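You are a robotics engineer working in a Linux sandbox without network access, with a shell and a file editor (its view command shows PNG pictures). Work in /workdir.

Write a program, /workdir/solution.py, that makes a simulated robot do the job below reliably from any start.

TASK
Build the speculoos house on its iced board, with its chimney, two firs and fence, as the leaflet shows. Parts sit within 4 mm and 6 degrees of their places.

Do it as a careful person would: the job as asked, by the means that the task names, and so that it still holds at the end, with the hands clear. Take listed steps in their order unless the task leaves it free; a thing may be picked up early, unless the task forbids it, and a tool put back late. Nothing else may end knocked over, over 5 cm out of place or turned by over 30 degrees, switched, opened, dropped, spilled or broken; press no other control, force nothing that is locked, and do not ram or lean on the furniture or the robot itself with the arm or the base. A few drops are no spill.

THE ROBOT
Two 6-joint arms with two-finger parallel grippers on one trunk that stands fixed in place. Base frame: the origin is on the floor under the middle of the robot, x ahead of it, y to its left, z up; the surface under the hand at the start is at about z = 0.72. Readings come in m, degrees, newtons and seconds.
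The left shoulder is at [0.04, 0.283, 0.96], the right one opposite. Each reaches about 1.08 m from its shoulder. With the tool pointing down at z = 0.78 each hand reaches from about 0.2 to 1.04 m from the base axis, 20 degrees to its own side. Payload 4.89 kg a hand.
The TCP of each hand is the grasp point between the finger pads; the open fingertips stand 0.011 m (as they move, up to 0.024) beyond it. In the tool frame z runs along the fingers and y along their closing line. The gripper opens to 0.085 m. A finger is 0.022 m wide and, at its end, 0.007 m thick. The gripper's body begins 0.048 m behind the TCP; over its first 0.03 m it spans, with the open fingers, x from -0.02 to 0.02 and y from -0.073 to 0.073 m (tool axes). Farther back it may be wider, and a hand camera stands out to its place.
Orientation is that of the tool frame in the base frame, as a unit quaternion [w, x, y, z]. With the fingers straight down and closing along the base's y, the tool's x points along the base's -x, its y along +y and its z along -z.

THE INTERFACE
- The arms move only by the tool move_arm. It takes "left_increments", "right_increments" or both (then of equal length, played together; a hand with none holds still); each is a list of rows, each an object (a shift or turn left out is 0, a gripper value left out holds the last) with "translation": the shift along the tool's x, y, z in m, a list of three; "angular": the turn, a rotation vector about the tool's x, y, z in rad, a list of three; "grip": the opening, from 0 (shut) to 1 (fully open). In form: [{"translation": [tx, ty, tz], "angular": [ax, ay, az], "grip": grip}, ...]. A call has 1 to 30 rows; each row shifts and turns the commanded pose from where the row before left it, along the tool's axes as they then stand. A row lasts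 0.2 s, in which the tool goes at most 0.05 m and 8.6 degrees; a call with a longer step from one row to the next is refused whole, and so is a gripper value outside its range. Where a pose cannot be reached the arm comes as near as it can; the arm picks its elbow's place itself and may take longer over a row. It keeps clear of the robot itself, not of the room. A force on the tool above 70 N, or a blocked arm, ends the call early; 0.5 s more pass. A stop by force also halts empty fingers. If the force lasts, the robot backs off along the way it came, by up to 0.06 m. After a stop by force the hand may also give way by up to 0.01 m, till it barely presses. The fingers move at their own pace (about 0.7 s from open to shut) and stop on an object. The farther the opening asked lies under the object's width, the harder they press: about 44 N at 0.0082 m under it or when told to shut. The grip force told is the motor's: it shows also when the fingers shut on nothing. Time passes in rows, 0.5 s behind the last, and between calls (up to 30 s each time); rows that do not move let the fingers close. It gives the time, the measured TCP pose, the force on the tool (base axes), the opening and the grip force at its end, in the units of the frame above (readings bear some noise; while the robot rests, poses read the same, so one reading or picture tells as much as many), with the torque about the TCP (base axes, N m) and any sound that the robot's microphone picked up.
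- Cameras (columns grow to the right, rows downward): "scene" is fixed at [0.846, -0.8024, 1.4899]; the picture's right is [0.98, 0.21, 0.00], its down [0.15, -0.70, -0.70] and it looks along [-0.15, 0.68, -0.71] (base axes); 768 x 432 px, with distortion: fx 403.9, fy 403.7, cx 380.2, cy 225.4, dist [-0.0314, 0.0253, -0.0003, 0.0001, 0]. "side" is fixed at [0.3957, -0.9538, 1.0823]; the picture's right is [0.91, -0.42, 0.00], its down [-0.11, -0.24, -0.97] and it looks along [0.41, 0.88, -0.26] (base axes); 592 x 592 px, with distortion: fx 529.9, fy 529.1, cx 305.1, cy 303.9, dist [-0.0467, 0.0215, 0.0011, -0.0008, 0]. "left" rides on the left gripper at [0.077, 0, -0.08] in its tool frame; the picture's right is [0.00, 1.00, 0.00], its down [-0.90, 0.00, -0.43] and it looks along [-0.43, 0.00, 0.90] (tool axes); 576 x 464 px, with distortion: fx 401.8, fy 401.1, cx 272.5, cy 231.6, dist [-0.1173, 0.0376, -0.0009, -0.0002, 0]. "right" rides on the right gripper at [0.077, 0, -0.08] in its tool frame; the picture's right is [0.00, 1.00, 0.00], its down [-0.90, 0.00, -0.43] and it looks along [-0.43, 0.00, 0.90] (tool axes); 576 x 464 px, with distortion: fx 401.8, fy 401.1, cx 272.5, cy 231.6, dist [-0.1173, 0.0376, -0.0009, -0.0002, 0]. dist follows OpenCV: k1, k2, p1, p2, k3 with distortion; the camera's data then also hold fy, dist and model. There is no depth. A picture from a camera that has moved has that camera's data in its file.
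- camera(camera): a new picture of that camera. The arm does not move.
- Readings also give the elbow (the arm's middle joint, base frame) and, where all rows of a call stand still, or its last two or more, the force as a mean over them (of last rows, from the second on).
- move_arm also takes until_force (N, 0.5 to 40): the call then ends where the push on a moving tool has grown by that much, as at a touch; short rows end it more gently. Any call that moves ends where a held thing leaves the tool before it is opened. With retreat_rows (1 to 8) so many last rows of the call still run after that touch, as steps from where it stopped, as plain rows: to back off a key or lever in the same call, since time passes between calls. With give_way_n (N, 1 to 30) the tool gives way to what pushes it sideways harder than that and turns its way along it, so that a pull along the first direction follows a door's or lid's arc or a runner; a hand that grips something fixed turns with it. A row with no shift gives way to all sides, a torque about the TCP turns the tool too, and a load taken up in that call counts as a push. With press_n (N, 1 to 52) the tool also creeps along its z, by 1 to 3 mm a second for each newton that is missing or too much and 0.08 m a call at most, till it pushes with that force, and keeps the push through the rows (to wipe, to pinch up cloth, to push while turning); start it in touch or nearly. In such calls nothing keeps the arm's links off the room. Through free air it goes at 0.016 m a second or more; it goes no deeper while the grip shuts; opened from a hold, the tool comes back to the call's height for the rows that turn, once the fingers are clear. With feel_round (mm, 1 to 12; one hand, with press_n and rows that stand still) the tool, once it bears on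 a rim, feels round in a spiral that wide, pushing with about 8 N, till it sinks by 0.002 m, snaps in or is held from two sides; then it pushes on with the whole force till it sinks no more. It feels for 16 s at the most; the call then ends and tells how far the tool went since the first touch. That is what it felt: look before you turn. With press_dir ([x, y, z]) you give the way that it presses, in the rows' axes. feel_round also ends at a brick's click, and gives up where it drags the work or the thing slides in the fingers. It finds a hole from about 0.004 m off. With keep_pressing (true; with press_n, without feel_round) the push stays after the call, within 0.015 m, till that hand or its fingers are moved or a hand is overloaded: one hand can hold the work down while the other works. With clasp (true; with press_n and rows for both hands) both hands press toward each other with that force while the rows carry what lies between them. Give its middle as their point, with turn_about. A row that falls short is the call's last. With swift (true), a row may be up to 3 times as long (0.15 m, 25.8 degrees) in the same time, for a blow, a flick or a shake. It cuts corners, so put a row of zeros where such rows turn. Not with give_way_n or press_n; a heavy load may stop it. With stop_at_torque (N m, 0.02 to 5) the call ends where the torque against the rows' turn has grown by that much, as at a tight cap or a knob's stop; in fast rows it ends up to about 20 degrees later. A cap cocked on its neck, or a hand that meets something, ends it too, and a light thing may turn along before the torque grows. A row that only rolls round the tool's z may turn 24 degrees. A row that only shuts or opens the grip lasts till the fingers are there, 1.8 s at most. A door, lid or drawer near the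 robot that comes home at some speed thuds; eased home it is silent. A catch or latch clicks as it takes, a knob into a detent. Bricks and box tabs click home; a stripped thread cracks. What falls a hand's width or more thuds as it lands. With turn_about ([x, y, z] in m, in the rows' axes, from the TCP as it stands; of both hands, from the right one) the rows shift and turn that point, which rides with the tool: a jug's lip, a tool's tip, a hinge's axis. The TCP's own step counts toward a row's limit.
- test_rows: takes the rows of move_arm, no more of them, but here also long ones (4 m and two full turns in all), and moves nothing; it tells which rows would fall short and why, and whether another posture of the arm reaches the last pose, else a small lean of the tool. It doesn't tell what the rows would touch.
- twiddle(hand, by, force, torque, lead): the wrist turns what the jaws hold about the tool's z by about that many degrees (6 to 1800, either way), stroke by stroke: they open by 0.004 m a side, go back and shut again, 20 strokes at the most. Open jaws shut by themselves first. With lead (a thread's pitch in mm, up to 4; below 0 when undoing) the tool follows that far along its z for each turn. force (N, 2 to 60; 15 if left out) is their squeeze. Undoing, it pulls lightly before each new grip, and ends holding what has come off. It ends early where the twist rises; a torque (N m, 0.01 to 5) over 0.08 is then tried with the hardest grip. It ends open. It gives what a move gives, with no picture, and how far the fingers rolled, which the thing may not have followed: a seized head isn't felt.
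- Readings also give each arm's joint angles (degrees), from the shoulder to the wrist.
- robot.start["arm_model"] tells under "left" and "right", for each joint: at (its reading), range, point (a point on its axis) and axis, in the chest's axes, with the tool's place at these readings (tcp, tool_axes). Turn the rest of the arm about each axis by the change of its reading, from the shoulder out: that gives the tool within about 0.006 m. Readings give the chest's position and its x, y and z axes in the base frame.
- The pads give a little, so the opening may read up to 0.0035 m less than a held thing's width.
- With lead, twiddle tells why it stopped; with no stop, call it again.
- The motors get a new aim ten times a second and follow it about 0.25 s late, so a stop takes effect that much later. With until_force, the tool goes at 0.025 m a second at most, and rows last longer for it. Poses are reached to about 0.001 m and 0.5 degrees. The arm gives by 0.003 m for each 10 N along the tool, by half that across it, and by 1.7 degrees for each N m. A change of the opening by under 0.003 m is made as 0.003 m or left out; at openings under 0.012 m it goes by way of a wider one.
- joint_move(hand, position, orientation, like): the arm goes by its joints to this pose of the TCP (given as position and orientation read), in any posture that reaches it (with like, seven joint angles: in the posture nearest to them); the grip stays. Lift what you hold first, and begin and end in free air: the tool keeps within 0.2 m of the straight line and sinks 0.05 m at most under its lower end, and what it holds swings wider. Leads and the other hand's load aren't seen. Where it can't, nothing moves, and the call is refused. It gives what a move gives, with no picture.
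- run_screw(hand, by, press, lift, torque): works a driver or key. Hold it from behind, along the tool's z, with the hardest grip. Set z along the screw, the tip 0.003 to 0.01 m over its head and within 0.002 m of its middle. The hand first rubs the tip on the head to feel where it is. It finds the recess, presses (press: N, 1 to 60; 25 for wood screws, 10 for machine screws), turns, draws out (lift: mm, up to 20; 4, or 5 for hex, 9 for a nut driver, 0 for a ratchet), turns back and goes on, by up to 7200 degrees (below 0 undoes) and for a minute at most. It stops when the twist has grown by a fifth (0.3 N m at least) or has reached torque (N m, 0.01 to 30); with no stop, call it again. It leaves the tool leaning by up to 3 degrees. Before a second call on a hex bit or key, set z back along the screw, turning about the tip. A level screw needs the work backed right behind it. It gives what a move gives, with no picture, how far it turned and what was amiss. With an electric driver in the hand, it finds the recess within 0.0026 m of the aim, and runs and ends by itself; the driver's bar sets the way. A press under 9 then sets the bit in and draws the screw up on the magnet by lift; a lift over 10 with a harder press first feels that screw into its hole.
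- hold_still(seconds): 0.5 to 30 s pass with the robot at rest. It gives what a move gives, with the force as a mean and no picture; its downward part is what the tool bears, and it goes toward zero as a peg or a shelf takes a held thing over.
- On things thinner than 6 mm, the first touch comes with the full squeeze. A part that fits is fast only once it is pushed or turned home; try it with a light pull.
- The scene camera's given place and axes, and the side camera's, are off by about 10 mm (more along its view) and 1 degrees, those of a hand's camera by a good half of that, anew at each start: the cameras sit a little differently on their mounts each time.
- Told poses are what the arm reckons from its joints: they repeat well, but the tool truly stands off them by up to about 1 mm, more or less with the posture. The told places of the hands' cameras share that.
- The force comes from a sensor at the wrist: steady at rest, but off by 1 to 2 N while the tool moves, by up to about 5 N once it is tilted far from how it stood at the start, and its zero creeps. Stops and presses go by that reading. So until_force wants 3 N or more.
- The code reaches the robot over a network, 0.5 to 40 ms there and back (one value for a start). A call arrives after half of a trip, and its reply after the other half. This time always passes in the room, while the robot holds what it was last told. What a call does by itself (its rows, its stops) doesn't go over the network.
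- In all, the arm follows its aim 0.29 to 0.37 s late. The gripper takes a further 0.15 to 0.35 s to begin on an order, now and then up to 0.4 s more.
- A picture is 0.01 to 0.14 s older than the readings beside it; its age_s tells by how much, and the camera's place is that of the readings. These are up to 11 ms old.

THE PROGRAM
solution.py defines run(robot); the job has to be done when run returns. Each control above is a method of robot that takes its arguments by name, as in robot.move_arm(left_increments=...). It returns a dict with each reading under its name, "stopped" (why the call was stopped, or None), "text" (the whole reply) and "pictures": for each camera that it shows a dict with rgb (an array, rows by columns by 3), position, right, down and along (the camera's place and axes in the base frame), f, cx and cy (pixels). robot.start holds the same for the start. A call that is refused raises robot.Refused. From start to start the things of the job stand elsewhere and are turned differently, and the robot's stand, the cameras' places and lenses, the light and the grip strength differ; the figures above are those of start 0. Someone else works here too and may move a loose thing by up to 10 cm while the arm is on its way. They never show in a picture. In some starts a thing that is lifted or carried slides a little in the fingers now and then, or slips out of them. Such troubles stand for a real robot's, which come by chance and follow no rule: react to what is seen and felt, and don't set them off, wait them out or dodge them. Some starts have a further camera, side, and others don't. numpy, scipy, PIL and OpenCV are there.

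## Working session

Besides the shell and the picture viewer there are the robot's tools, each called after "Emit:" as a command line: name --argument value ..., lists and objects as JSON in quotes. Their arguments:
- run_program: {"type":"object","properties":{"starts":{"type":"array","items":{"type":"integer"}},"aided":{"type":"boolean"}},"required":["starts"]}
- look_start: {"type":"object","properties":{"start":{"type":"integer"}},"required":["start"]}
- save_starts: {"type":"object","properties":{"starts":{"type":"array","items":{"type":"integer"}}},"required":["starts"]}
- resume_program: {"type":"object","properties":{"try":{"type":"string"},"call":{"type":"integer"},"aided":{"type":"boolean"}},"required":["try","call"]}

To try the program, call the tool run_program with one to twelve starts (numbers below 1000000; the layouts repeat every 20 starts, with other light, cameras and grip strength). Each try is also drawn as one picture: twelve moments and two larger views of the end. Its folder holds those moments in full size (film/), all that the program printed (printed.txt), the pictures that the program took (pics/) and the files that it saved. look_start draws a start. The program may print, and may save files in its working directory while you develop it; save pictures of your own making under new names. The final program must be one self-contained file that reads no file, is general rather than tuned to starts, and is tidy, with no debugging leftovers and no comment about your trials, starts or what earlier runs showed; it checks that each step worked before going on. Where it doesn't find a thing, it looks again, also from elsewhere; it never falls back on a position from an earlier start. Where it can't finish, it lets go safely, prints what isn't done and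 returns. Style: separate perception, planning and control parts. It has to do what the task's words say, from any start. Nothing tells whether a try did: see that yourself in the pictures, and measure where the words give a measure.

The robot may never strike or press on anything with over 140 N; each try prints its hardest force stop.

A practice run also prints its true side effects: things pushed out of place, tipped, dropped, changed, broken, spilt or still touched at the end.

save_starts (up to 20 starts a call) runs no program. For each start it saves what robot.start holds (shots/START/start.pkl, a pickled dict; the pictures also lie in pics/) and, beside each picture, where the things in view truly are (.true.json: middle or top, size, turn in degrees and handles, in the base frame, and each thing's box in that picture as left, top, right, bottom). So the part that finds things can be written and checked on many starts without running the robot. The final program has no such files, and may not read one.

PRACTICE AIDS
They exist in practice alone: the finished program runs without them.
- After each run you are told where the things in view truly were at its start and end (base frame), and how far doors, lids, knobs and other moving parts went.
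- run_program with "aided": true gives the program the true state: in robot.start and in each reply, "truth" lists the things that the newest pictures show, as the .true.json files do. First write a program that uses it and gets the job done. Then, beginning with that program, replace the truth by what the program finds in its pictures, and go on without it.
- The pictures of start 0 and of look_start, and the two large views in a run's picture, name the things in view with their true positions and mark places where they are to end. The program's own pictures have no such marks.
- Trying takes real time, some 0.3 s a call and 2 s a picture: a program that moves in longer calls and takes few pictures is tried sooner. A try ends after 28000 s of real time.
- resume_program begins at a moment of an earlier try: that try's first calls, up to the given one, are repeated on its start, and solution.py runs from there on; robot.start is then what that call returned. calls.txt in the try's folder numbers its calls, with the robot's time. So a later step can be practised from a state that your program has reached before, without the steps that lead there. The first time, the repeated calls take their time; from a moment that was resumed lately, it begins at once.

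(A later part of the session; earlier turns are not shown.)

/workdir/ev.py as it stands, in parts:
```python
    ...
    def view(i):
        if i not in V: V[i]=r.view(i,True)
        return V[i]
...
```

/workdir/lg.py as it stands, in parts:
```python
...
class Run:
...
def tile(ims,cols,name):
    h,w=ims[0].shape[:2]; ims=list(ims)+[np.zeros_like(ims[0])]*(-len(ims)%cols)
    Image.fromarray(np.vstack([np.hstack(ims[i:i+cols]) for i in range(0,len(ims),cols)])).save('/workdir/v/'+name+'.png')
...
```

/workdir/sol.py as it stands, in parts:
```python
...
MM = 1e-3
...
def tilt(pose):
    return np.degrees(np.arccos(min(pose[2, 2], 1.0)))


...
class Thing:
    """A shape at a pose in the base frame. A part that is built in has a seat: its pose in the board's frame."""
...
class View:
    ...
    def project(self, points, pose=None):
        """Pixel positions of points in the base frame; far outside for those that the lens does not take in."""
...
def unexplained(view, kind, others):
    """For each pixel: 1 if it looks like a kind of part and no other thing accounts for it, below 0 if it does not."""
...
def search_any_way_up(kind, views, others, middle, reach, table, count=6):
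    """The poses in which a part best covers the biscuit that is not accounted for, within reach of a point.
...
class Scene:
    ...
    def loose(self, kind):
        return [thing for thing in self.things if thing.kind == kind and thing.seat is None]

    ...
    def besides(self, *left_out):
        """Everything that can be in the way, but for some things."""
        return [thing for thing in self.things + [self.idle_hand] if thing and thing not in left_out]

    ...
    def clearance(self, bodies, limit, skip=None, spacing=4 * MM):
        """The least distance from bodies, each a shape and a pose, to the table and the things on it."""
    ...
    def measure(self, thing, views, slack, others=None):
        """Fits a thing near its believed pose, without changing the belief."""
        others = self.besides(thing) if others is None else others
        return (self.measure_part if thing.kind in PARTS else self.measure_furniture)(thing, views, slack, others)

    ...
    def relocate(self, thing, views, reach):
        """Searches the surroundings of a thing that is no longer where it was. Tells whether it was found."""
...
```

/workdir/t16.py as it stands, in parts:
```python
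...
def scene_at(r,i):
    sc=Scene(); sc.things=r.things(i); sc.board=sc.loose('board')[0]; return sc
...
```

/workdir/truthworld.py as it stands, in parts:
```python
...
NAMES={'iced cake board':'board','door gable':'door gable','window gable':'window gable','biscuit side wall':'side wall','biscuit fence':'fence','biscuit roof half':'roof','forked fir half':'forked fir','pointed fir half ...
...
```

```bash
cd /workdir && cat src/60_plan.py; cat dbg.py; cat dev/99_dev.py
```

```text
Grasp = namedtuple("Grasp", "tool width cost")
Transfer = namedtuple("Transfer", "hand part grasp seat target cost onward", defaults=[None])

# Where the middle of the pads may lie on the faces of an upright part (x, z).
GRIP_SPOTS = {
    "door gable": [(0, 100), (15, 92), (-15, 92), (25, 85), (-25, 85)],
    "side wall": [(x, 58) for x in range(-42, 43, 14)],
    "forked fir": [(0, 56)],
    "pointed fir": [(side * x, z) for side in (-1, 1) for x in (17.5, 19.5, 22) for z in (46, 52)],
    "fence": [(x, z) for x in range(-27, 28, 9) for z in (29.5, 32.5)],
    "roof": [(0, 22), (0, 24)],
    "chimney": [(0, 32), (-7, 32), (7, 32)],
}
# Where a part that lies flat can be pinched by its rim: the middle (x, z), the closing axis and the width.
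RIM_SPOTS = {
    "door gable": [(x, 39.85, "z", 79.7) for x in (-53, 53)],
    "side wall": [(x, 38.5, "z", 77) for x in (-50, -23, 0, 23, 50)],
    "forked fir": [(0, 0.5, "x", 31), (0, 15.8, "x", 64), (0, 41, "x", 51.2)],
    "fence": [(0, 14, "x", 72), (-18, 20, "z", 40), (18, 20, "z", 40)],
    "roof": [],
    "chimney": [(0, z, "x", 36) for z in (8, 22, 36)],
}
GRIP_SPOTS["window gable"] = GRIP_SPOTS["door gable"]
RIM_SPOTS["window gable"], RIM_SPOTS["pointed fir"] = RIM_SPOTS["door gable"], RIM_SPOTS["forked fir"]
STANDOFF = 45.0
SWAY = [(2, 0), (0, 0.6), (-2, 0), (0, -0.6)]
TIGHT, ROOMY = 1.8 * MM, 22 * MM
# The room that the fingers need to take a part. Where a fallen part leaves none, they may brush its neighbours.
MARGINS = (TIGHT, -0.5 * MM, -2 * MM)


def other(hand):
    return HANDS[1 - HANDS.index(hand)]


def wide_opening(width):
    return round(min(width + (11 if width < 10 else 16), FULL_OPENING))


def narrow_opening(width):
    return round(min(width + 8, FULL_OPENING))


def backed(tool, distance=STANDOFF):
    """A pose of the tool, drawn back along its fingers (mm)."""
    return tool @ mm(z=-distance)


def between_pads(hold, grasp):
    """A part's pose in the tool's frame, once the pads have squared and centred it."""
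    hold = swung(hold, np.array([0, 0, PAD_DEPTH * MM]), np.cross((hold @ grasp.tool)[:3, 1], (0, 1, 0)))
    return shift((0, -(hold @ grasp.tool)[1, 3], 0)) @ hold


def way_in(kind, seat, start):
    """A part's poses on the way down from a height (m) above a seat to just under it.

    Where a plate's foot meets its guides it sways, and so slips between them instead of catching on one.
    """
    height, entry, poses = start / MM, ENTRY_HEIGHTS.get(kind, -np.inf), []
    for sway in itertools.cycle(SWAY):
        is_entering = entry - 5.5 < height < entry + 7
        height -= 0.35 if is_entering else 1.3
        poses.append(raised(seat @ mm(*sway) if is_entering else seat, height * MM))
        if height < -2.5:
            return poses


def face_grasp(kind, x, z, lean, side):
    """The grasp by two opposite faces at a spot, in a list that is empty if the fingers do not fit there."""
    shape = SHAPES[kind]
    tool = mm(KNOB_X * (kind == "roof")) @ turn("z", side) @ mm(x, 0, z) @ turn("y", lean + 180) @ mm(z=-PAD_DEPTH)
    width = {"roof": (24, 26), "chimney": (22, 36)}[kind][side % 180 > 0] if kind in BLOCKS else PLATE
    pad = np.array([(across, 0, along) for across in range(-10, 11, 2) for along in range(-13, 24, 2)]) * MM
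    area = 4 * np.sum(shape.distances(apply(tool, pad)) < 0)
    fits = area > 180 and shape.distance(apply(tool, hand_shape(narrow_opening(width)).hull_points())) > TIGHT
    return [Grasp(tool, width, 5000 / area + 0.3 * abs(x) + side % 180 / 6)] if fits else []


@lru_cache(maxsize=None)
def grasps(kind):
    """The ways to hold a part so that it can be built in: from above, with the fingers upright or leaning."""
    sides = (0, 90, 180, 270) if kind in BLOCKS else (0, 180)
    return [grasp._replace(cost=grasp.cost + abs(lean))
            for (x, z), lean, side in itertools.product(GRIP_SPOTS[kind], range(-50, 51, 10), sides)
            for grasp in face_grasp(kind, x, z, lean, side)]


@lru_cache(maxsize=None)
def rescue_grasps(kind):
    """The ways to pick up a part that has fallen: by its faces from any side, or by its rim."""
    prism, found = SHAPES[kind].prisms[0], []
    for point, outward in zip(*along_outline(prism.outline, 20 * MM)) if kind != "roof" else ():
        for slant, side in itertools.product((-30, 0, 30), (0, 180)):
            lean = np.degrees(np.arctan2(*outward)) + slant
            x, z = point / MM - 15 * np.array([np.sin(np.radians(lean)), np.cos(np.radians(lean))])
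            found += face_grasp(kind, x, z, lean, side)
    for (x, z, axis, width), side, roll, lean in itertools.product(RIM_SPOTS[kind], (0, 180), (0, 180), (0, -25, 25)):
        spot = turn("z", side) @ mm(x, prism.half / MM - 1, z) @ turn("x", -90) @ turn("z", roll + 90 * (axis == "x"))
        tool = backed(spot @ turn("y", lean), finger_reach(width)) @ mm(x=0.29 * lean)
        if SHAPES[kind].distance(apply(tool, hand_shape(narrow_opening(width)).hull_points())) > TIGHT:
            found.append(Grasp(tool, width, 25 + abs(lean)))
    return found


def hands_apart(giving, taking):
    """Whether two hands have room at one part, as one comes in open and the other then backs off."""
    def gap(still, moving, opening, distances):
        points = hand_shape(opening).hull_points(0.01)
        return min(hand_shape(round(still.width)).distance(apply(inverse(still.tool) @ backed(moving.tool, d), points))
                   for d in distances)
    return (gap(giving, taking, wide_opening(taking.width), (0, 22, 45)) > 7 * MM
            and gap(taking, giving, narrow_opening(giving.width), (0, 25, 50, 80)) > 7 * MM)


class Planner:
    """Chooses grasps, viewpoints and ways that the arms reach and that keep clear of the scene."""

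    def __init__(self, scene, arms):
        self.scene, self.arms, self.margin, self.tries = scene, arms, TIGHT, Counter()

    # Room and reach

    def balls(self, hand, tool):
        return self.arms[hand].layout(self.arms[hand].joints(tool))[1]

    def arm_is_clear(self, hand, tool):
        balls = self.balls(hand, tool)
        return all(t.shape.distance(apply(inverse(t.pose), balls[:, :3]), 0.08) > balls[:, 3].max() + 0.01
                   for t in self.scene.besides() if t.kind in ("leaflet", "cloth", "hand"))

    def is_roomy(self, hand, tool, opening):
        room = self.scene.clearance([(hand_shape(opening), tool)], 0.03, None, 0.01)
        return room > ROOMY and self.arm_is_clear(hand, tool)

    def free_height(self, part, pose):
        """How far a part has to rise from a pose to be free of what surrounds it there."""
        for height in np.arange(0.01, 0.16, 0.004):
            if self.scene.clearance([(part.shape, raised(pose, height))], 0.01, part) > 5.5 * MM:
                return height
        return 0.16

    def strain(self, hand, tool, rise):
        """What it costs to work at a pose, to back off from it and to rise from it; infinite if out of reach."""
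        arm = self.arms[hand]
        if tool[2, 2] > -0.4 or not all(arm.reaches(pose) for pose in (tool, backed(tool), raised(tool, rise))):
            return np.inf
        elbow, roll = np.degrees(arm.joints(raised(tool, rise))[[2, 5]])
        return 1.5 * max(0, 35 - elbow) + 0.03 * abs(roll)

    def hand_fits(self, hand, part, tool, width, opening, rise, margin):
        """Whether the hand has room at a pose, as it backs off open, and as it rises shut."""
        bodies = [(hand_shape(opening), backed(tool, d)) for d in (0, STANDOFF / 2, STANDOFF)]
        bodies += [(hand_shape(round(width)), raised(tool, h)) for h in np.arange(rise, 0.005, -0.015)]
        return all(self.scene.clearance([b], 0.005, part) > margin for b in bodies) and self.arm_is_clear(hand, tool)

    def approach_opening(self, width):
        return wide_opening(width) if self.margin > 0 else narrow_opening(width)

    def can_take(self, hand, part, tool, width, rise, leeway=0.0):
        return self.hand_fits(hand, part, tool, width, self.approach_opening(width), rise, self.margin - leeway)

    def can_leave(self, hand, part, tool, width, rise, leeway=0.0):
        return self.hand_fits(hand, part, tool, width, narrow_opening(width), rise, TIGHT - leeway)

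    def within_reach(self, hand, tool, pivot):
        """The pose, tipped about a point toward the arm's base as far as it takes to reach it; or None."""
        arm = self.arms[hand]
        axis = unit(np.cross(pivot - arm.base, UP))
        for angle in np.radians(np.arange(0, 46, 3)):
            tipped = swung(tool, pivot, axis * angle)
            if arm.reaches(tipped, spare=6):
                return tipped
        return None

    # Viewpoints and ways

    def viewpoint(self, hand, target, distance, yaw=0, pitch=0, sideways=0):
        """A pose from which the hand's camera shows a point above its fingers; or None."""
        attitude = turn("z", yaw) @ turn("y", pitch) @ turn("x", sideways) @ POINTING_DOWN
        camera = attitude @ CAMERA_MOUNT
        tool = shift(target - apply(camera, unit(np.array([0, -0.08, 1])) * distance)) @ attitude
        tool = self.within_reach(hand, tool, np.array(target))
        return tool if tool is not None and self.is_roomy(hand, tool, FULL_OPENING) else None

    def side_views(self, hand, part, tool, opening):
        """Poses beside and behind a grasp, at most one a side; first the one that shows the most of the part."""
        points, options = apply(part.pose, contours(part.kind).points[::3]), {}
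        for aside, back in itertools.product((-75, 75), (80, 120, 160)):
            pose = self.within_reach(hand, tool @ mm(0, aside, -back), part.centre)
            if pose is not None and self.is_roomy(hand, pose, opening):
                eye, hidden = (pose @ CAMERA_MOUNT)[:3, 3], np.zeros(len(points), bool)
                for thing in self.scene.besides(part):
                    hidden |= thing.shape.hides(apply(inverse(thing.pose), eye), apply(inverse(thing.pose), points), 0)
                options.setdefault(aside, []).append((hidden.mean() + back / 200, pose))
        best = [min(side, key=lambda option: option[0]) for side in options.values()]
        return [pose for _, pose in sorted(best, key=lambda option: option[0])]

    def route(self, hand, start, end, opening, part=None, hold=None):
        """A way up from one pose, across, and down to another, as three lists of poses; or None.

        A part that is carried has the pose hold in the tool's frame.
        """
        def room(tool):
            bodies = [(hand_shape(opening), tool)] + ([(part.shape, tool @ hold)] if part else [])
            return self.scene.clearance(bodies, 1.1 * ROOMY, part, 0.01)

        def climb(foot, drift):
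            rungs, least = [foot], room(foot)
            for height in np.arange(0.025, 0.3, 0.025):
                rung = shift((UP + drift) * height) @ foot
                rung = self.within_reach(hand, rung, rung[:3, 3])
                if rung is None or min(room(pose) for pose in line(rungs[-1], rung, 0.013)) < min(least - MM, 4 * MM):
                    break
                rungs.append(rung)
            return rungs

        def ladder(foot):
            rungs = climb(foot, 0)
            if room(rungs[-1]) > ROOMY:
                return rungs
            return max((climb(foot, 0.6 * turn("z", angle)[:3, 0]) for angle in range(0, 360, 45)),
                       key=lambda slanted: (room(slanted[-1]), len(slanted)))

        ups, downs = ladder(start), ladder(end)
        for level in np.arange(max(start[2, 3], end[2, 3]), 1.35, 0.025):
            up, down = ([rung for rung in rungs if rung[2, 3] < level + 0.013] for rungs in (ups, downs))
            across = self.arms[hand].sweep(up[-1], down[-1])
            if all(room(pose) > ROOMY and self.arm_is_clear(hand, pose) for pose in [up[-1]] + across):
                return up[1:], across, down[-2::-1]
            if len(up) == len(ups) and len(down) == len(downs):
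                break
        return None

    # Transfers

    def price(self, hand, grasp):
        """The cost of a grasp, which grows each time that it has been tried in vain."""
        return grasp.cost + 8 * self.tries[hand, id(grasp)]

    def carries(self, hand, part, grasp, start, end):
        return self.route(hand, start @ grasp.tool, end @ grasp.tool, round(grasp.width), part, inverse(grasp.tool))

    def transfer(self, parts, choices, targets):
        """The easiest way for one hand to bring one of the parts, by one of the grasps, to one of the targets; or None.

        A target is a seat (or None) and a pose.
        """
        rises = [self.free_height(parts[0], pose) for _, pose in targets]
        options = []
        for part in parts:
            lift = self.free_height(part, part.pose)
            for hand, grasp in itertools.product(HANDS, choices):
                crossing = 40 * max(0, part.centre[1] * (1 if hand == "right" else -1))
                taking = self.price(hand, grasp) + crossing + self.strain(hand, part.pose @ grasp.tool, lift)
                for (seat, pose), rise in zip(targets, rises) if taking < np.inf else ():
                    cost = taking + self.strain(hand, pose @ grasp.tool, rise) - 20 * pose[0, 3]
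                    if cost < np.inf:
                        options.append((Transfer(hand, part, grasp, seat, pose, cost), lift, rise))
        blocked = set()
        for option, lift, rise in sorted(options, key=lambda entry: entry[0].cost):
            hand, part, grasp, _, target, *_ = option
            for pose, has_room, height in ((part.pose, self.can_take, lift), (target, self.can_leave, rise)):
                tool = pose @ grasp.tool
                key = hand, tool.tobytes()
                if key in blocked or not has_room(hand, part, tool, grasp.width, height):
                    blocked.add(key)
                    break
            else:
                if self.carries(hand, part, grasp, raised(part.pose, lift), raised(target, rise)):
                    return option
        return None

    def stands(self, hand, part, choices, targets, has_room, count):
        """The easiest few of the grasps and targets at which a hand has room, each as a transfer."""
        options = []
        for seat, pose in targets:
            rise = self.free_height(part, pose)
            for grasp in choices:
                tool = pose @ grasp.tool
                cost = self.price(hand, grasp) + self.strain(hand, tool, rise) + 0.5 * tilt(tool @ POINTING_DOWN)
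                if cost < np.inf:
                    options.append((Transfer(hand, part, grasp, seat, pose, cost), tool, rise))
        fitting = (option for option, tool, rise in sorted(options, key=lambda entry: entry[0].cost)
                   if has_room(hand, part, tool, option.grasp.width, rise))
        return list(itertools.islice(fitting, count))

    def meeting(self, giving, taking):
        """A pose of a part in mid-air at which both hands can hold it, each from its own side; or None."""
        tools = {move.hand: move.grasp.tool for move in (giving, taking)}
        left, right = (tools[hand][:3, 2] for hand in HANDS)
        if not -0.7 < left @ right < 0.4 or not hands_apart(giving.grasp, taking.grasp):
            return None
        up, across = -unit(left + right), unit(right - left)
        level = frame(np.array([np.cross(across, up), across, up])) @ shift(-giving.part.shape.middle)
        for z, x, pitch, roll in itertools.product((0.93, 1.02), (0.5, 0.6), (0, -25), (0, -20, 20)):
            pose = shift((x, 0, z)) @ turn("y", pitch) @ turn("x", roll) @ level
            if all(self.arms[hand].reaches(backed(pose @ tool, d), 8) for hand, tool in tools.items() for d in (0, 90)):
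                first, second = (self.balls(hand, pose @ tool) for hand, tool in tools.items())
                bodies = [(giving.part.shape, pose)] + [(hand_shape(FULL_OPENING), pose @ t) for t in tools.values()]
                if (np.linalg.norm(first[:, None, :3] - second[:, :3], axis=2).min() > 0.17
                        and self.scene.clearance(bodies, 0.05, giving.part, 0.01) > 0.04):
                    return pose
        return None

    def handover(self, part, targets):
        """A transfer into mid-air, with one onward from there by the other hand; or None."""
        pairs = []
        for hand in HANDS:
            giving = self.stands(hand, part, rescue_grasps(part.kind), [(None, part.pose)], self.can_take, 14)
            taking = self.stands(other(hand), part, grasps(part.kind), targets, self.can_leave, 60 * bool(giving))
            pairs += itertools.product(giving, taking)
        lifted_out, hemmed_in = raised(part.pose, self.free_height(part, part.pose)), set()
        for giving, taking in sorted(pairs, key=lambda pair: pair[0].cost + pair[1].cost):
            pose = None if {id(giving), id(taking)} & hemmed_in else self.meeting(giving, taking)
            if pose is None:
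                continue
            above = raised(taking.target, self.free_height(part, taking.target))
            if not self.carries(giving.hand, part, giving.grasp, lifted_out, pose):
                hemmed_in.add(id(giving))
            elif not self.carries(taking.hand, part, taking.grasp, pose, above):
                hemmed_in.add(id(taking))
            else:
                return giving._replace(target=pose, onward=taking)
        return None

    def stopovers(self, part, attitude=np.eye(4)):
        """Targets at which a part can be left to be taken anew: a plate in its rack, a block on the bare table."""
        if part.kind not in BLOCKS:
            return [(None, pose) for slot in self.scene.vacant_slots(part) for pose in seatings(part.kind, slot)]
        level = self.scene.table - apply(attitude, part.shape.corners)[:, 2].min()
        poses = [shift((*spot, level)) @ turn("z", yaw) @ attitude
                 for spot in self.scene.bare_spots[:12:3] for yaw in range(0, 360, 45)]
        return [(None, pose) for pose in poses
                if self.scene.clearance([(part.shape, raised(pose, 0.02))], 0.03, part) > 0.019]

    def by_stopover(self, part, choices, targets):
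        """A transfer, by one of the grasps, to a stopover from which one of the targets can be reached; or None."""
        pose, stopovers = part.pose, self.stopovers(part)
        if part.kind == "chimney":
            stopovers += self.stopovers(part, turn("y", 90))
        for stopover in stopovers:
            part.pose = stopover[1]
            onward = self.transfer([part], grasps(part.kind), targets)
            part.pose = pose
            there = onward and self.transfer([part], choices, [stopover])
            if there:
                return there
        return None

    def ways_on(self, kind):
        """The moves that would go on with a kind of part, from the simplest on, or None for each that fails.

        A part that lies on the board goes first. While there is a choice of parts, the hardest seat goes first.
        """
        scene = self.scene
        parts = [t for t in scene.loose(kind) if scene.base_under(t.centre) is scene.board] or scene.loose(kind)
        seats = [[(seat, scene.board.pose @ seat) for seat in seatings(kind, p)] for p in scene.open_seats(kind)]
        direct = [self.transfer(parts, grasps(kind), targets) for targets in seats if parts]
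        yield max(filter(None, direct), key=lambda move: move.cost, default=None)
        for part in parts:
            yield self.by_stopover(part, grasps(kind), sum(seats, []))
            yield self.handover(part, sum(seats, []))
            yield self.by_stopover(part, rescue_grasps(kind), sum(seats, []))
            yield self.handover(part, self.stopovers(part)[:8])

    def next_move(self, kind):
        """How to go on with a kind of part; None if there is no way."""
        for margin in MARGINS:
            self.margin = margin
            move = next(filter(None, self.ways_on(kind)), None)
            if move:
                self.tries[move.hand, id(move.grasp)] += 1
                return move
        return None
from truthworld import *
from tools import loadcam,sheet
from xlib import q2R
from PIL import Image
PAL=np.array([(0,0,0),(120,160,220),(255,255,255),(200,80,0),(200,170,90),(255,150,200),(220,0,0),(255,255,0),(0,200,0)],np.uint8)
def mkview(pic,cam,opening=85,tool=None):
    axes=np.column_stack([pic[n] for n in('right','down','along')])
    if tool is None: tool=frame(axes,pic['position'])@inverse(CAMERA_MOUNT)
    return View(pic,cam,tool,opening)
def draw(view,things,others=None,s=2,slack=1e-3,gain=1.0):
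    im=cv2.resize(np.clip(view.rgb*gain,0,255).astype(np.uint8),None,fx=s,fy=s,interpolation=cv2.INTER_CUBIC)
    cs,_=cv2.findContours(cv2.resize(view.free,None,fx=s,fy=s,interpolation=0),cv2.RETR_LIST,cv2.CHAIN_APPROX_NONE); cv2.drawContours(im,cs,-1,(255,0,255),1)
    for t in things:
        oth=[o for o in (others if others is not None else things) if o is not t]
        e=contours(t.kind); P=apply(t.pose,e.points); ok=view.unhidden(P,[t]+oth,t)
        for u in view.project(P[ok]): cv2.circle(im,tuple(np.round((u+.5)*s-.5).astype(int)),0,(0,255,255),-1)
        m=match_edges(view,t,oth,slack)
        if m is None: continue
        r=np.sum((view.project(m.points)-m.pixels)*m.normals,1)
        for u,d in zip(m.pixels,r): cv2.circle(im,tuple(np.round((u+.5)*s-.5).astype(int)),1,(0,255,0) if abs(d)<.7 else (255,255,0) if abs(d)<1.5 else (255,0,0),-1)
    return im
def show(p): 
    return '%s yaw %.2f tilt %s'%(np.round(p[:3,3]*1e3,1),heading(p),np.degrees(p[2,:2]).round(2))


# ---- development logging (not part of the final program)
import pickle as _pk, time as _time, traceback as _tb
_LOG = []; _B = [None]; _R = [None]; _QUIET = [0]
def _p(p): return '%s y%.1f t%s' % (np.round(p[:3, 3] * 1e3, 1), heading(p), np.degrees(np.arcsin(p[2, :2])).round(1))
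def _d(a, b):
    s = untwist(inverse(a) @ b); return '%s %s' % (np.round(s[:3] * 1e3, 1), np.degrees(s[3:]).round(1))
def _say(*a): print('%6.1f' % _R[0].get('time_s', 0), *a)
_look = Hand.look
def _look2(self):
    v = _look(self); b = _B[0]; idle = b.hands[other(self.name)]
    _LOG.append(dict(hand=self.name, tool=self.pose, opening=self.opening, told=v.told, focal=v.focal, centre=v.centre, dist=v.distortion, mount=self.camera.mount, cast=self.camera.cast,
        things=[(t.kind, t.pose, t.seat) for t in b.scene.things if t.kind in SHAPES], held=self.load and (self.load.part.kind, self.load.hold), table=b.scene.table, truth=_R[0].get('truth'), idle=(idle.pose, idle.opening), time=_R[0].get('time_s')))
    v.number = len(_LOG) - 1
    return v
Hand.look = _look2
_NM={'iced cake board':'board','door gable':'door gable','window gable':'window gable','biscuit side wall':'side wall','biscuit fence':'fence','biscuit roof half':'roof','forked fir half':'forked fir','pointed fir half':'pointed fir','biscuit chimney':'chimney','biscuit wall rack':'wall rack','biscuit roof rack':'roof rack'}
def _err(kind, pose):
    ts = [t for t in _R[0].get('truth') or [] if _NM.get(t['name']) == kind]
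    if not ts or kind not in PARTS: return ''
    c = apply(pose, SHAPES[kind].middle); t = min(ts, key=lambda t: np.linalg.norm(c - t['centre']))
    return 'err %s tilt %.0f/%.0f yaw %.0f' % (np.round((c - t['centre']) * 1e3), tilt(pose), t['tilt'], (heading(pose) - t['yaw'] + 90) % 180 - 90)
def _n(views): return [getattr(v, 'number', -1) for v in views]
_H = [None]
def _held(o):
    b = _B[0]; h = b and next((h for h in b.hands.values() if h.load), None)
    if not h: _H[0] = None; return
    if not o.get('truth') or 'left_position' not in o or o[h.name + '_gripper_force'] < 1.5: return
    w, x, y, z = o[h.name + '_orientation']; T = frame(Rotation.from_quat([x, y, z, w]).as_matrix(), o[h.name + '_position'])
    P = T @ h.load.hold; c = apply(P, h.load.part.shape.middle)
    ts = [t for t in o['truth'] if _NM.get(t['name']) == h.load.part.kind]
    if not ts: return
    t = min(ts, key=lambda t: np.linalg.norm(c - t['centre']))
    d = (np.array(t['centre']) - c) @ T[:3, :3] * 1e3; e = np.r_[d, t['tilt'] - tilt(P)]
    if _H[0] is None or np.abs(e - _H[0]).max() > 2.2:
        _say('   TRUE in hand', h.load.part.kind, np.round(e, 1)); _H[0] = e
class _Spy:
    def __init__(s, r): s.r = r; s.start = r.start; s.Refused = r.Refused; _R[0] = dict(r.start)
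    def __getattr__(s, n):
        f = getattr(s.r, n)
        def g(**k):
            o = f(**k); _R[0].update(o)
            for l in o.get('text', '').split('\n'):
                if 'heard' in l: _say('   !!', l)
            _held(o)
            if o.get('stopped') and 'as much as was asked' not in o['stopped']: _say('   stop', o['stopped'][:300])
            if 'short' in o.get('text', '') and n == 'move_arm' and not o.get('stopped'): _say('   short', [l[:250] for l in o['text'].split('\n') if 'short' in l][:1])
            return o
        return g
def _wrap(cls, name, before=None, after=None):
    f = getattr(cls, name)
    def g(self, *a, **k):
        if before: before(self, *a, **k)
        r = f(self, *a, **k)
        if after: after(self, r, *a, **k)
        return r
    setattr(cls, name, g)
def _quiet(cls, name):
    f = getattr(cls, name)
    def g(self, *a, **k):
        _QUIET[0] += 1
        try: return f(self, *a, **k)
        finally: _QUIET[0] -= 1
    setattr(cls, name, g)
_quiet(Scene, 'relocate'); _quiet(Scene, 'take_stock')
_wrap(Builder, '__init__', lambda s, *a: _B.__setitem__(0, s))
_wrap(Scene, 'measure', None, lambda s, r, t, v, *a: _QUIET[0] or _say('   measure', t.kind, _n(v), _d(t.pose, r.pose), '%d/%d' % r[1:], _err(t.kind, r.pose)))
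_wrap(Scene, 'measure_held', None, lambda s, r, t, v: _say('   held', t.kind, v.number, _d(t.pose, r.pose), '%d/%d' % r[1:]))
_wrap(Scene, 'relocate', None, lambda s, r, t, v, *a: _say('NOTE', 'found' if r else 'unfound', '#', t.kind, _n(v), _p(t.pose), 'seated' if t.seat is not None else '', _err(t.kind, t.pose)))
_wrap(Scene, 'review', None, lambda s, r, v: _say('   review', _n(v), 'missed', [t.kind for t in r], 'seated', len(s.seated())))
_wrap(Builder, 'take', lambda s, p, g: _say('TAKE', p.kind, s.hand.name, _p(p.pose), 'spot', np.round(apply(g.tool, np.array([0, 0, .012])) * 1e3), 'lean %.0f' % np.degrees(np.arccos(-g.tool[2, 2])), 'w%.0f' % g.width))
_wrap(Builder, 'survey', None, lambda s, r: [_say(t.kind, _p(t.pose)) for t in s.scene.things])
_wrap(Hand, 'grip', lambda s, w: _G.clear(), lambda s, r, w: _say('   tries', *_G, 'grip', r, '%.1f mm %.1f N' % (s.opening, s.squeeze)))
_F0 = [0]
_wrap(Hand, 'feel_toward', lambda s, *a, **k: _F0.__setitem__(0, s.force), lambda s, r, p, *a, **k: r > .0015 and _say('   touch', 'off', np.round((s.pose - p)[:3, 3] * 1e3, 1), 'dF', np.round(s.force - _F0[0], 1), 'sq %.1f' % s.squeeze))
_T = [None]
_wrap(Builder, 'lower', lambda s, t: _T.__setitem__(0, t))
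_wrap(Hand, 'follow', None, lambda s, r, p, **k: k.get('until_force') == LIGHT_TOUCH and _say('   felt', 'off', np.round((s.pose - _T[0])[:3, 3] * 1e3 + (0, 0, 3), 1), 'stopped' if r else 'free', 'sq %.1f' % s.squeeze))
_wrap(Scene, 'is_still_there', None, lambda s, r, t, v: _say('   there', r, '%.2f' % fit([t], [v], s.besides(t), NEARBY, 3 * MM).share))
_G = []
_wrap(Hand, 'set_opening', None, lambda s, r, w: w < 6.5 and _G.append('%.1f' % s.squeeze))
Hand.force = property(lambda s: np.array(s.reading[s.name + '_contact_force']))
_wrap(Hand, 'go', None, lambda s, r, c, *a: c and apart(s.pose, c[-1])[0] > .004 and _say('   MISSED pose by', _d(c[-1], s.pose)))
_wrap(Builder, 'put_back', lambda s, *a: _say('PUT BACK'))
_wrap(Builder, 'hand_over', lambda s, m: _say('NOTE handover #', _p(m.target)))
_wrap(Builder, 'inspect', lambda s: _say('INSPECT'))
_wrap(Builder, 'set_down', None, lambda s, *a: _say('PLACED'))
Stuck.__init__ = lambda s, *a: (_say('SETBACK STUCK', *a), Exception.__init__(s, *a))[1]
Setback.__init__ = lambda s, *a: (_say('SETBACK Setback', *a), Exception.__init__(s, *a))[1]
_run = run
def run(robot):
    np.set_printoptions(suppress=True, linewidth=200)
    import io, contextlib
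    out = io.StringIO(); t = _time.process_time()
    with contextlib.redirect_stdout(out):
        try: _run(_Spy(robot))
        except BaseException: print(_tb.format_exc())
    text = out.getvalue(); open('trace.txt', 'w').write(text); _pk.dump(_LOG, open('log.pkl', 'wb'))
    keep = [l[:150] for l in text.split('\n') if l and not l[:6].strip().replace('.', '').isdigit()]
    print('\n'.join(keep[-5:])); print('cpu %.0f s, robot %.0f s, %d pictures' % (_time.process_time() - t, _R[0]['time_s'], len(_LOG)))
```

```bash
cd /workdir && cat > t40.py <<'EOF'
from t16 import *
import sys
r=Run(sys.argv[1]); ids=[int(a) for a in sys.argv[2].split(',')]; kind=sys.argv[3]; reach=float(sys.argv[4])
sc=scene_at(r,ids[0]); views=[r.view(i) for i in ids]
print([ (t['name'],np.round(t['centre'],3).tolist(),t.get('tilt'),t.get('yaw',t.get('turn'))) for t in r.log[ids[-1]]['truth'] if NAMES.get(t['name'])==kind])
print([(t.kind,np.round(t.centre*1e3)) for t in sc.things])
thing=sc.loose(kind)[0]
others=sc.besides(thing)
t0=time.time()
c=search_any_way_up(kind,views,others,thing.centre,reach,sc.table)
print('search',time.time()-t0)
for p in [thing.pose]+c:
    t=Thing(kind,p); res=sc.measure(t,views,5*MM,others); t2=Thing(kind,res.pose)
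    print(t.centre*1e3,'%.0f'%tilt(p),'->',t2.centre*1e3,'%.0f'%tilt(res.pose),res.count,res.expected,'clear %.1f'%(1e3*sc.clearance([(t.shape,res.pose)],0.02,thing)))
print(sc.relocate(thing,views,reach),thing.centre*1e3,tilt(thing.pose))
EOF
OMP_NUM_THREADS=1 python3 t40.py 017_start171 55,56,57 chimney 0.144; grep -n -E "SETBACK|NOTE|!!|relocate|look" runs/017_start171*/trace.txt | tail -30
```

```text
[('biscuit chimney', [0.603, -0.326, 0.731], 90, 93.0)]
[('board', array([782., -90., 731.])), ('leaflet', array([1038.,  -78.,  853.])), ('wall rack', array([767., 216., 733.])), ('fence', array([663., 253., 751.])), ('fence', array([671., 162., 750.])), ('side wall', array([ 803., -136.,  770.])), ('side wall', array([817., -52., 770.])), ('door gable', array([771., -88., 794.])), ('window gable', array([ 850., -100.,  794.])), ('roof rack', array([ 771., -394.,  732.])), ('forked fir', array([ 721., -339.,  767.])), ('forked fir', array([ 771., -340.,  767.])), ('pointed fir', array([ 821., -340.,  774.])), ('pointed fir', array([ 871., -340.,  774.])), ('roof', array([817., -53., 834.])), ('roof', array([ 804., -135.,  834.])), ('chimney', array([ 656., -305.,  720.]))]
search 3.3642003536224365
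[ 655.8 -305.   720. ] 0 -> [ 655.8 -305.   720. ] 0 0 280 clear -22.0
[ 600.6 -324.3  743.4] 176 -> [ 597.4 -324.3  747.9] 157 225 425 clear 1.5
False [ 655.8 -305.   720. ] 0.003470784985316543
106: 591.5    !! heard: thud
108: 593.5 SETBACK Setback the chimney slipped out of the fingers
109: 611.1 NOTE unfound # chimney [55, 56, 57] [ 655.8 -305.   698. ] y66.6 t[-0. -0.]  err [ 53.  21. -11.] tilt 0/90 yaw -26
110: 632.3 NOTE unfound # chimney [58, 59, 60] [ 655.8 -305.   698. ] y66.6 t[-0. -0.]  err [ 53.  21. -11.] tilt 0/90 yaw -26
111: 662.0 NOTE unfound # chimney [61, 62, 63] [ 655.8 -305.   698. ] y66.6 t[-0. -0.]  err [ 53.  21. -11.] tilt 0/90 yaw -26
112: 684.2 NOTE unfound # chimney [64, 65, 66] [ 655.8 -305.   698. ] y66.6 t[-0. -0.]  err [ 53.  21. -11.] tilt 0/90 yaw -26
113: 684.2 SETBACK STUCK the chimney fell and was not found
```

```bash
cd /workdir && cat > t41.py <<'EOF'
from t16 import *
import sys
r=Run(sys.argv[1]); ids=[int(a) for a in sys.argv[2].split(',')]; kind=sys.argv[3]
sc=scene_at(r,ids[0]); views=[r.view(i) for i in ids]
t=[t for t in r.log[ids[-1]]['truth'] if NAMES.get(t['name'])==kind][0]
thing=sc.loose(kind)[0]; others=sc.besides(thing)
ims=[]
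for row in range(3):
  for v in views:
    u=v.project(np.array(t['centre'])).astype(int); 
    if row==0: im=np.clip(v.rgb,0,255).astype(np.uint8)
    elif row==1: im=PAL[v.labels]
    else: im=np.repeat(((unexplained(v,kind,others)+1)*127).astype(np.uint8)[...,None],3,2)
    im=np.pad(im,((80,80),(80,80),(0,0)))[u[1]:u[1]+160,u[0]:u[0]+160]
    ims.append(cv2.resize(im,None,fx=2,fy=2,interpolation=cv2.INTER_NEAREST))
tile(ims,len(views),'a')
EOF
OMP_NUM_THREADS=1 python3 t41.py 017_start171 55,56,57 chimney
```

```text
(no output)
```

View /workdir/v/a.png

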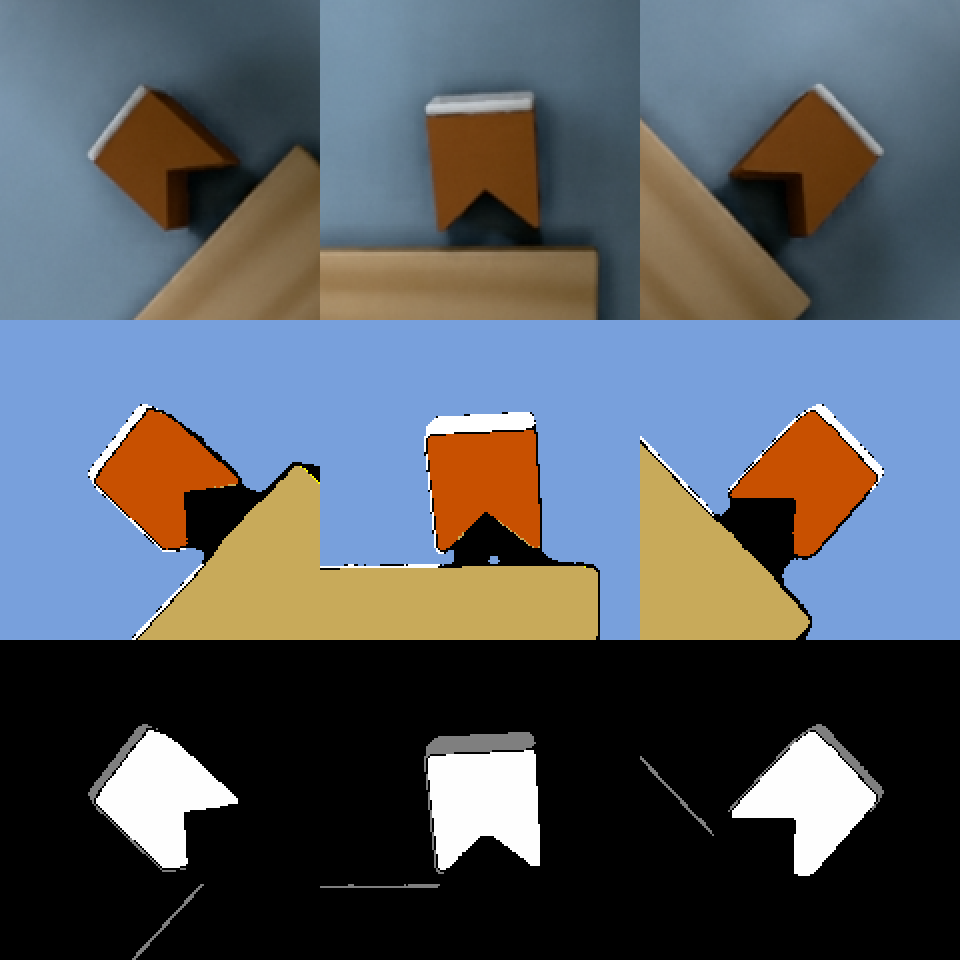

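```bash
cd /workdir && sed -n '/^class Prism/,$p' src/10_geometry.py; ls *.py | tr '\n' ' '; sed -n 1,60p feas3.py
```

```text
class Prism:
    """An outline in the x-z plane (mm), drawn out along y, at a place in its body's frame.

    It has a colour only if its edges stand out in pictures.
    """

    def __init__(self, outline, thickness, colour=None, place=np.eye(4)):
        self.outline = outline = counter_clockwise(outline)
        self.half, self.colour, self.place, self.from_body = thickness * MM / 2, colour, place, inverse(place)
        (x0, z0), (x1, z1) = outline.min(0), outline.max(0)
        self.low, self.high = np.array([x0, -self.half, z0]), np.array([x1, self.half, z1])
        self.is_box = len(outline) == 4 and len(np.unique(outline[:, 0])) == len(np.unique(outline[:, 1])) == 2
        if not self.is_box:
            self.cell = 0.25 * MM
            self.origin = outline.min(0) - 4 * MM
            size = np.ceil((outline.max(0) + 4 * MM - self.origin) / self.cell).astype(int) + 1
            mask = np.zeros(size[::-1], np.uint8)
            cv2.fillPoly(mask, [np.round((outline - self.origin) / self.cell * 16).astype(np.int32)], 1, shift=4)
            outer, inner = (cv2.distanceTransform(m, cv2.DIST_L2, cv2.DIST_MASK_PRECISE) for m in (1 - mask, mask))
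            self.field = (outer - inner + mask) * self.cell

    def local_distance(self, points):
        """Signed distance from points in the prism's own frame."""
        if self.is_box:
            beyond = np.maximum(self.low - points, points - self.high)
            return np.linalg.norm(np.maximum(beyond, 0), axis=-1) + np.minimum(beyond.max(-1), 0)
        cells = (points[..., ::2] - self.origin) / self.cell
        kept = np.clip(cells, 0, np.array(self.field.shape[::-1]) - 1)
        index = np.round(kept).astype(int)
        flat = self.field[index[..., 1], index[..., 0]] + np.linalg.norm(cells - kept, axis=-1) * self.cell
        across = np.abs(points[..., 1]) - self.half
        return np.hypot(np.maximum(flat, 0), np.maximum(across, 0)) + np.minimum(np.maximum(flat, across), 0)

    def hides(self, eye, points, margin):
        """Which points (body frame) the prism, grown by a margin, hides from an eye."""
        eye, points = apply(self.from_body, eye), apply(self.from_body, points)
        rays = points - eye
        rays[np.abs(rays) < 1e-9] = 1e-9
        ends = (self.low - margin - eye) / rays, (self.high + margin - eye) / rays
        enter = np.maximum(np.minimum(*ends).max(1), 0)
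        leave = np.minimum(np.maximum(*ends).min(1), 1 - 1.5 * MM / np.linalg.norm(rays, axis=1))
        hit = enter < leave
        if not self.is_box and hit.any():
            steps = enter[hit, None] + (leave - enter)[hit, None] * np.linspace(0.02, 0.98, 20)
            hit[hit] = self.local_distance(eye + rays[hit, None] * steps[..., None]).min(1) < margin + 1e-6
        return hit

    def edges(self, spacing):
        """Points on the edges (body frame), each with the normals of the two faces that meet there."""
        flat, normals = along_outline(self.outline, spacing)
        rows = [(lifted(flat, side * self.half), lifted(normals, 0), np.tile([0.0, side, 0.0], (len(flat), 1)))
                for side in (-1, 1)]
        sides = along_outline(self.outline, 1.0)[1]
        count = max(3, int(round(4 * self.half / spacing)))
        ys = ((np.arange(count) + 0.5) / count * 2 - 1) * self.half * 0.85
        for corner, before, after in zip(self.outline, np.roll(sides, 1, axis=0), sides):
            if before[0] * after[1] - before[1] * after[0] > 0.3:
                rows.append([lifted(np.tile(v, (count, 1)), y) for v, y in ((corner, ys), (before, 0), (after, 0))])
        points, first, second = (np.concatenate(column) for column in zip(*rows))
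        return apply(self.place, points), first @ self.place[:3, :3].T, second @ self.place[:3, :3].T

    def faces(self, spacing, inset=0.0):
        """Points spread over the faces (body frame), with their normals."""
        def spread(low, high):
            count = max(1, int(round((high - low) / spacing)))
            return low + (np.arange(count) + 0.5) / count * (high - low)
        grid = np.array(list(itertools.product(spread(self.low[0], self.high[0]), spread(self.low[2], self.high[2]))))
        grid = grid[self.local_distance(lifted(grid, 0)) < -min(inset, 0.9 * self.half)]
        rim, normals = along_outline(self.outline, spacing)
        rows = [(lifted(grid, side * self.half), np.tile([0.0, side, 0.0], (len(grid), 1))) for side in (-1, 1)]
        rows += [(lifted(rim, y), lifted(normals, 0)) for y in spread(-self.half, self.half)]
        points, normals = (np.concatenate(column) for column in zip(*rows))
        return apply(self.place, points), normals @ self.place[:3, :3].T


def block(x, y, z, colour=None):
    """A box, given by its three ranges in millimetres."""
    return Prism(oblong(*x, *z), y[1] - y[0], colour, mm(y=(y[0] + y[1]) / 2))


class Shape:
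    """A rigid body: prisms, and flat patches on them.

    A patch is an outline, a colour and a place at which it faces -y. One without colour is a gap in the brown.
    """

    def __init__(self, prisms, patches=()):
        self.prisms, self.patches = prisms, patches
        corners = np.concatenate([apply(p.place, lifted(p.outline, side * p.half)) for p in prisms for side in (-1, 1)])
        self.corners, self.low, self.high = corners, corners.min(0), corners.max(0)
        self.middle, self.radius = (self.low + self.high) / 2, np.linalg.norm(self.high - self.low) / 2

    @lru_cache(maxsize=None)
    def hull_points(self, spacing=4 * MM):
        """Points all over the surface, for clearance checks."""
        return np.concatenate([self.corners] + [p.edges(spacing)[0] for p in self.prisms]
                              + [p.faces(2 * spacing)[0] for p in self.prisms])

    def distance(self, points, limit=0.03):
        """The least distance from any of the points (body frame), or the limit."""
        points = points[np.all((points > self.low - limit) & (points < self.high + limit), axis=1)]
        if not len(points):
            return limit
        return min(limit, self.distances(points).min())

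    def distances(self, points):
        return np.min([p.local_distance(apply(p.from_body, points)) for p in self.prisms], axis=0)

    def hides(self, eye, points, margin):
        hidden = np.zeros(len(points), bool)
        for prism in self.prisms:
            hidden |= prism.hides(eye, points, margin)
        return hidden


class Thing:
    """A shape at a pose in the base frame. A part that is built in has a seat: its pose in the board's frame."""

    def __init__(self, kind, pose, shape=None):
        self.kind, self.shape, self.pose, self.seat = kind, shape or SHAPES[kind], pose, None

    @property
    def centre(self):
        return apply(self.pose, self.shape.middle)
body.py body_assembly1.py cal0.py col0.py col1.py col2.py dbg.py ed.py endchk.py ev.py feas.py feas2.py feas3.py feas4.py lg.py m1.py mont.py sm.py sol.py solution.py t1.py t10.py t11.py t12.py t13.py t14.py t15.py t16.py t17.py t18.py t19.py t2.py t20.py t21.py t22.py t23.py t24.py t25.py t25b.py t25c.py t26.py t27.py t28.py t29.py t3.py t30.py t31.py t32.py t33.py t4.py t40.py t41.py t5.py t6.py t7.py t8.py t9.py t_arm.py tools.py tr.py truthworld.py vw.py xlib.py # planning for fallen plates, with a rough model of falling: drop upright, topple till touch
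from feas import *
import collections,pickle
C=collections.Counter()
def count(name,key):
    f=getattr(Planner,name)
    def g(self,*a,**k):
        r=f(self,*a,**k); C[name[:4],key(r,*a)]+=1; return r
    setattr(Planner,name,g)
count('meeting',lambda r,*a:r is not None); count('carries',lambda r,h,p,g,*a:(h[0],r is not None)); count('stands',lambda r,h,p,c,t,o,n:(h[0],n,len(r)))
def fall(sc,part,home,target,rng):
    gap=lambda P:sc.clearance([(part.shape,P)],.01,part,.004)
    t=max(0,rng.uniform(-.7,.8)); c=home[:3,3]+(target[:3,3]-home[:3,3])*t+rng.normal(size=3)*.012; c[2]=.9
    P=shift(c)@turn('z',heading(home)+rng.normal()*(8+40*t))
    while gap(P)>.001: P=raised(P,-max(gap(P)-.0005,.0005))
    if P[2,3]>.75: return None
    s=rng.choice([-1,1]); a=0
    at=lambda a:raised(P,.001)@mm(y=-s*3.5)@turn('x',s*a)@mm(y=s*3.5)
    while a<110 and gap(at(a+2))>.0002: a+=2
    return at(a) if a>10 else None
if __name__=='__main__':
  for s in map(int,sys.argv[1:]):
    sc,pl=world(s); rng=np.random.default_rng(s)
    for kind,_ in STEPS:
        while sc.open_seats(kind):
            m=pl.next_move(kind); m=m.onward or m; part=m.part; home=part.pose
            for trial in range(0 if kind in BLOCKS else 2):
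                P=next((P for _ in range(30) for P in [fall(sc,part,home,m.target,rng)] if P is not None),None)
                if P is None: continue
                part.pose=P; others=[t for t in sc.loose(kind) if t is not part]
                for o in others: o.seat=mm(z=999)
                C.clear(); t0=time.time(); r=pl.next_move(kind); b=sc.base_under(part.centre)
                print(s,kind,np.round(part.centre,3),'tilt %.0f'%tilt(P),b and b.kind,'%.0fs'%(time.time()-t0),desc(r) if r else 'FAIL '+' '.join('%s%s:%d'%(k[0],''.join(map(str,k[1])) if type(k[1])==tuple else k[1],v) for k,v in C.items()),flush=True)
                if not r: pickle.dump([(t.kind,t.pose,t.seat,t is part) for t in sc.things],open('/tmp/fail_%d_%s_%d%d.pk'%(s,kind.replace(' ',''),len(sc.open_seats(kind)),trial),'wb'))
                for o in others: o.seat=None
                part.pose=home
            sc.put(m.part,m.target); sc.check_seat(m.part)
```

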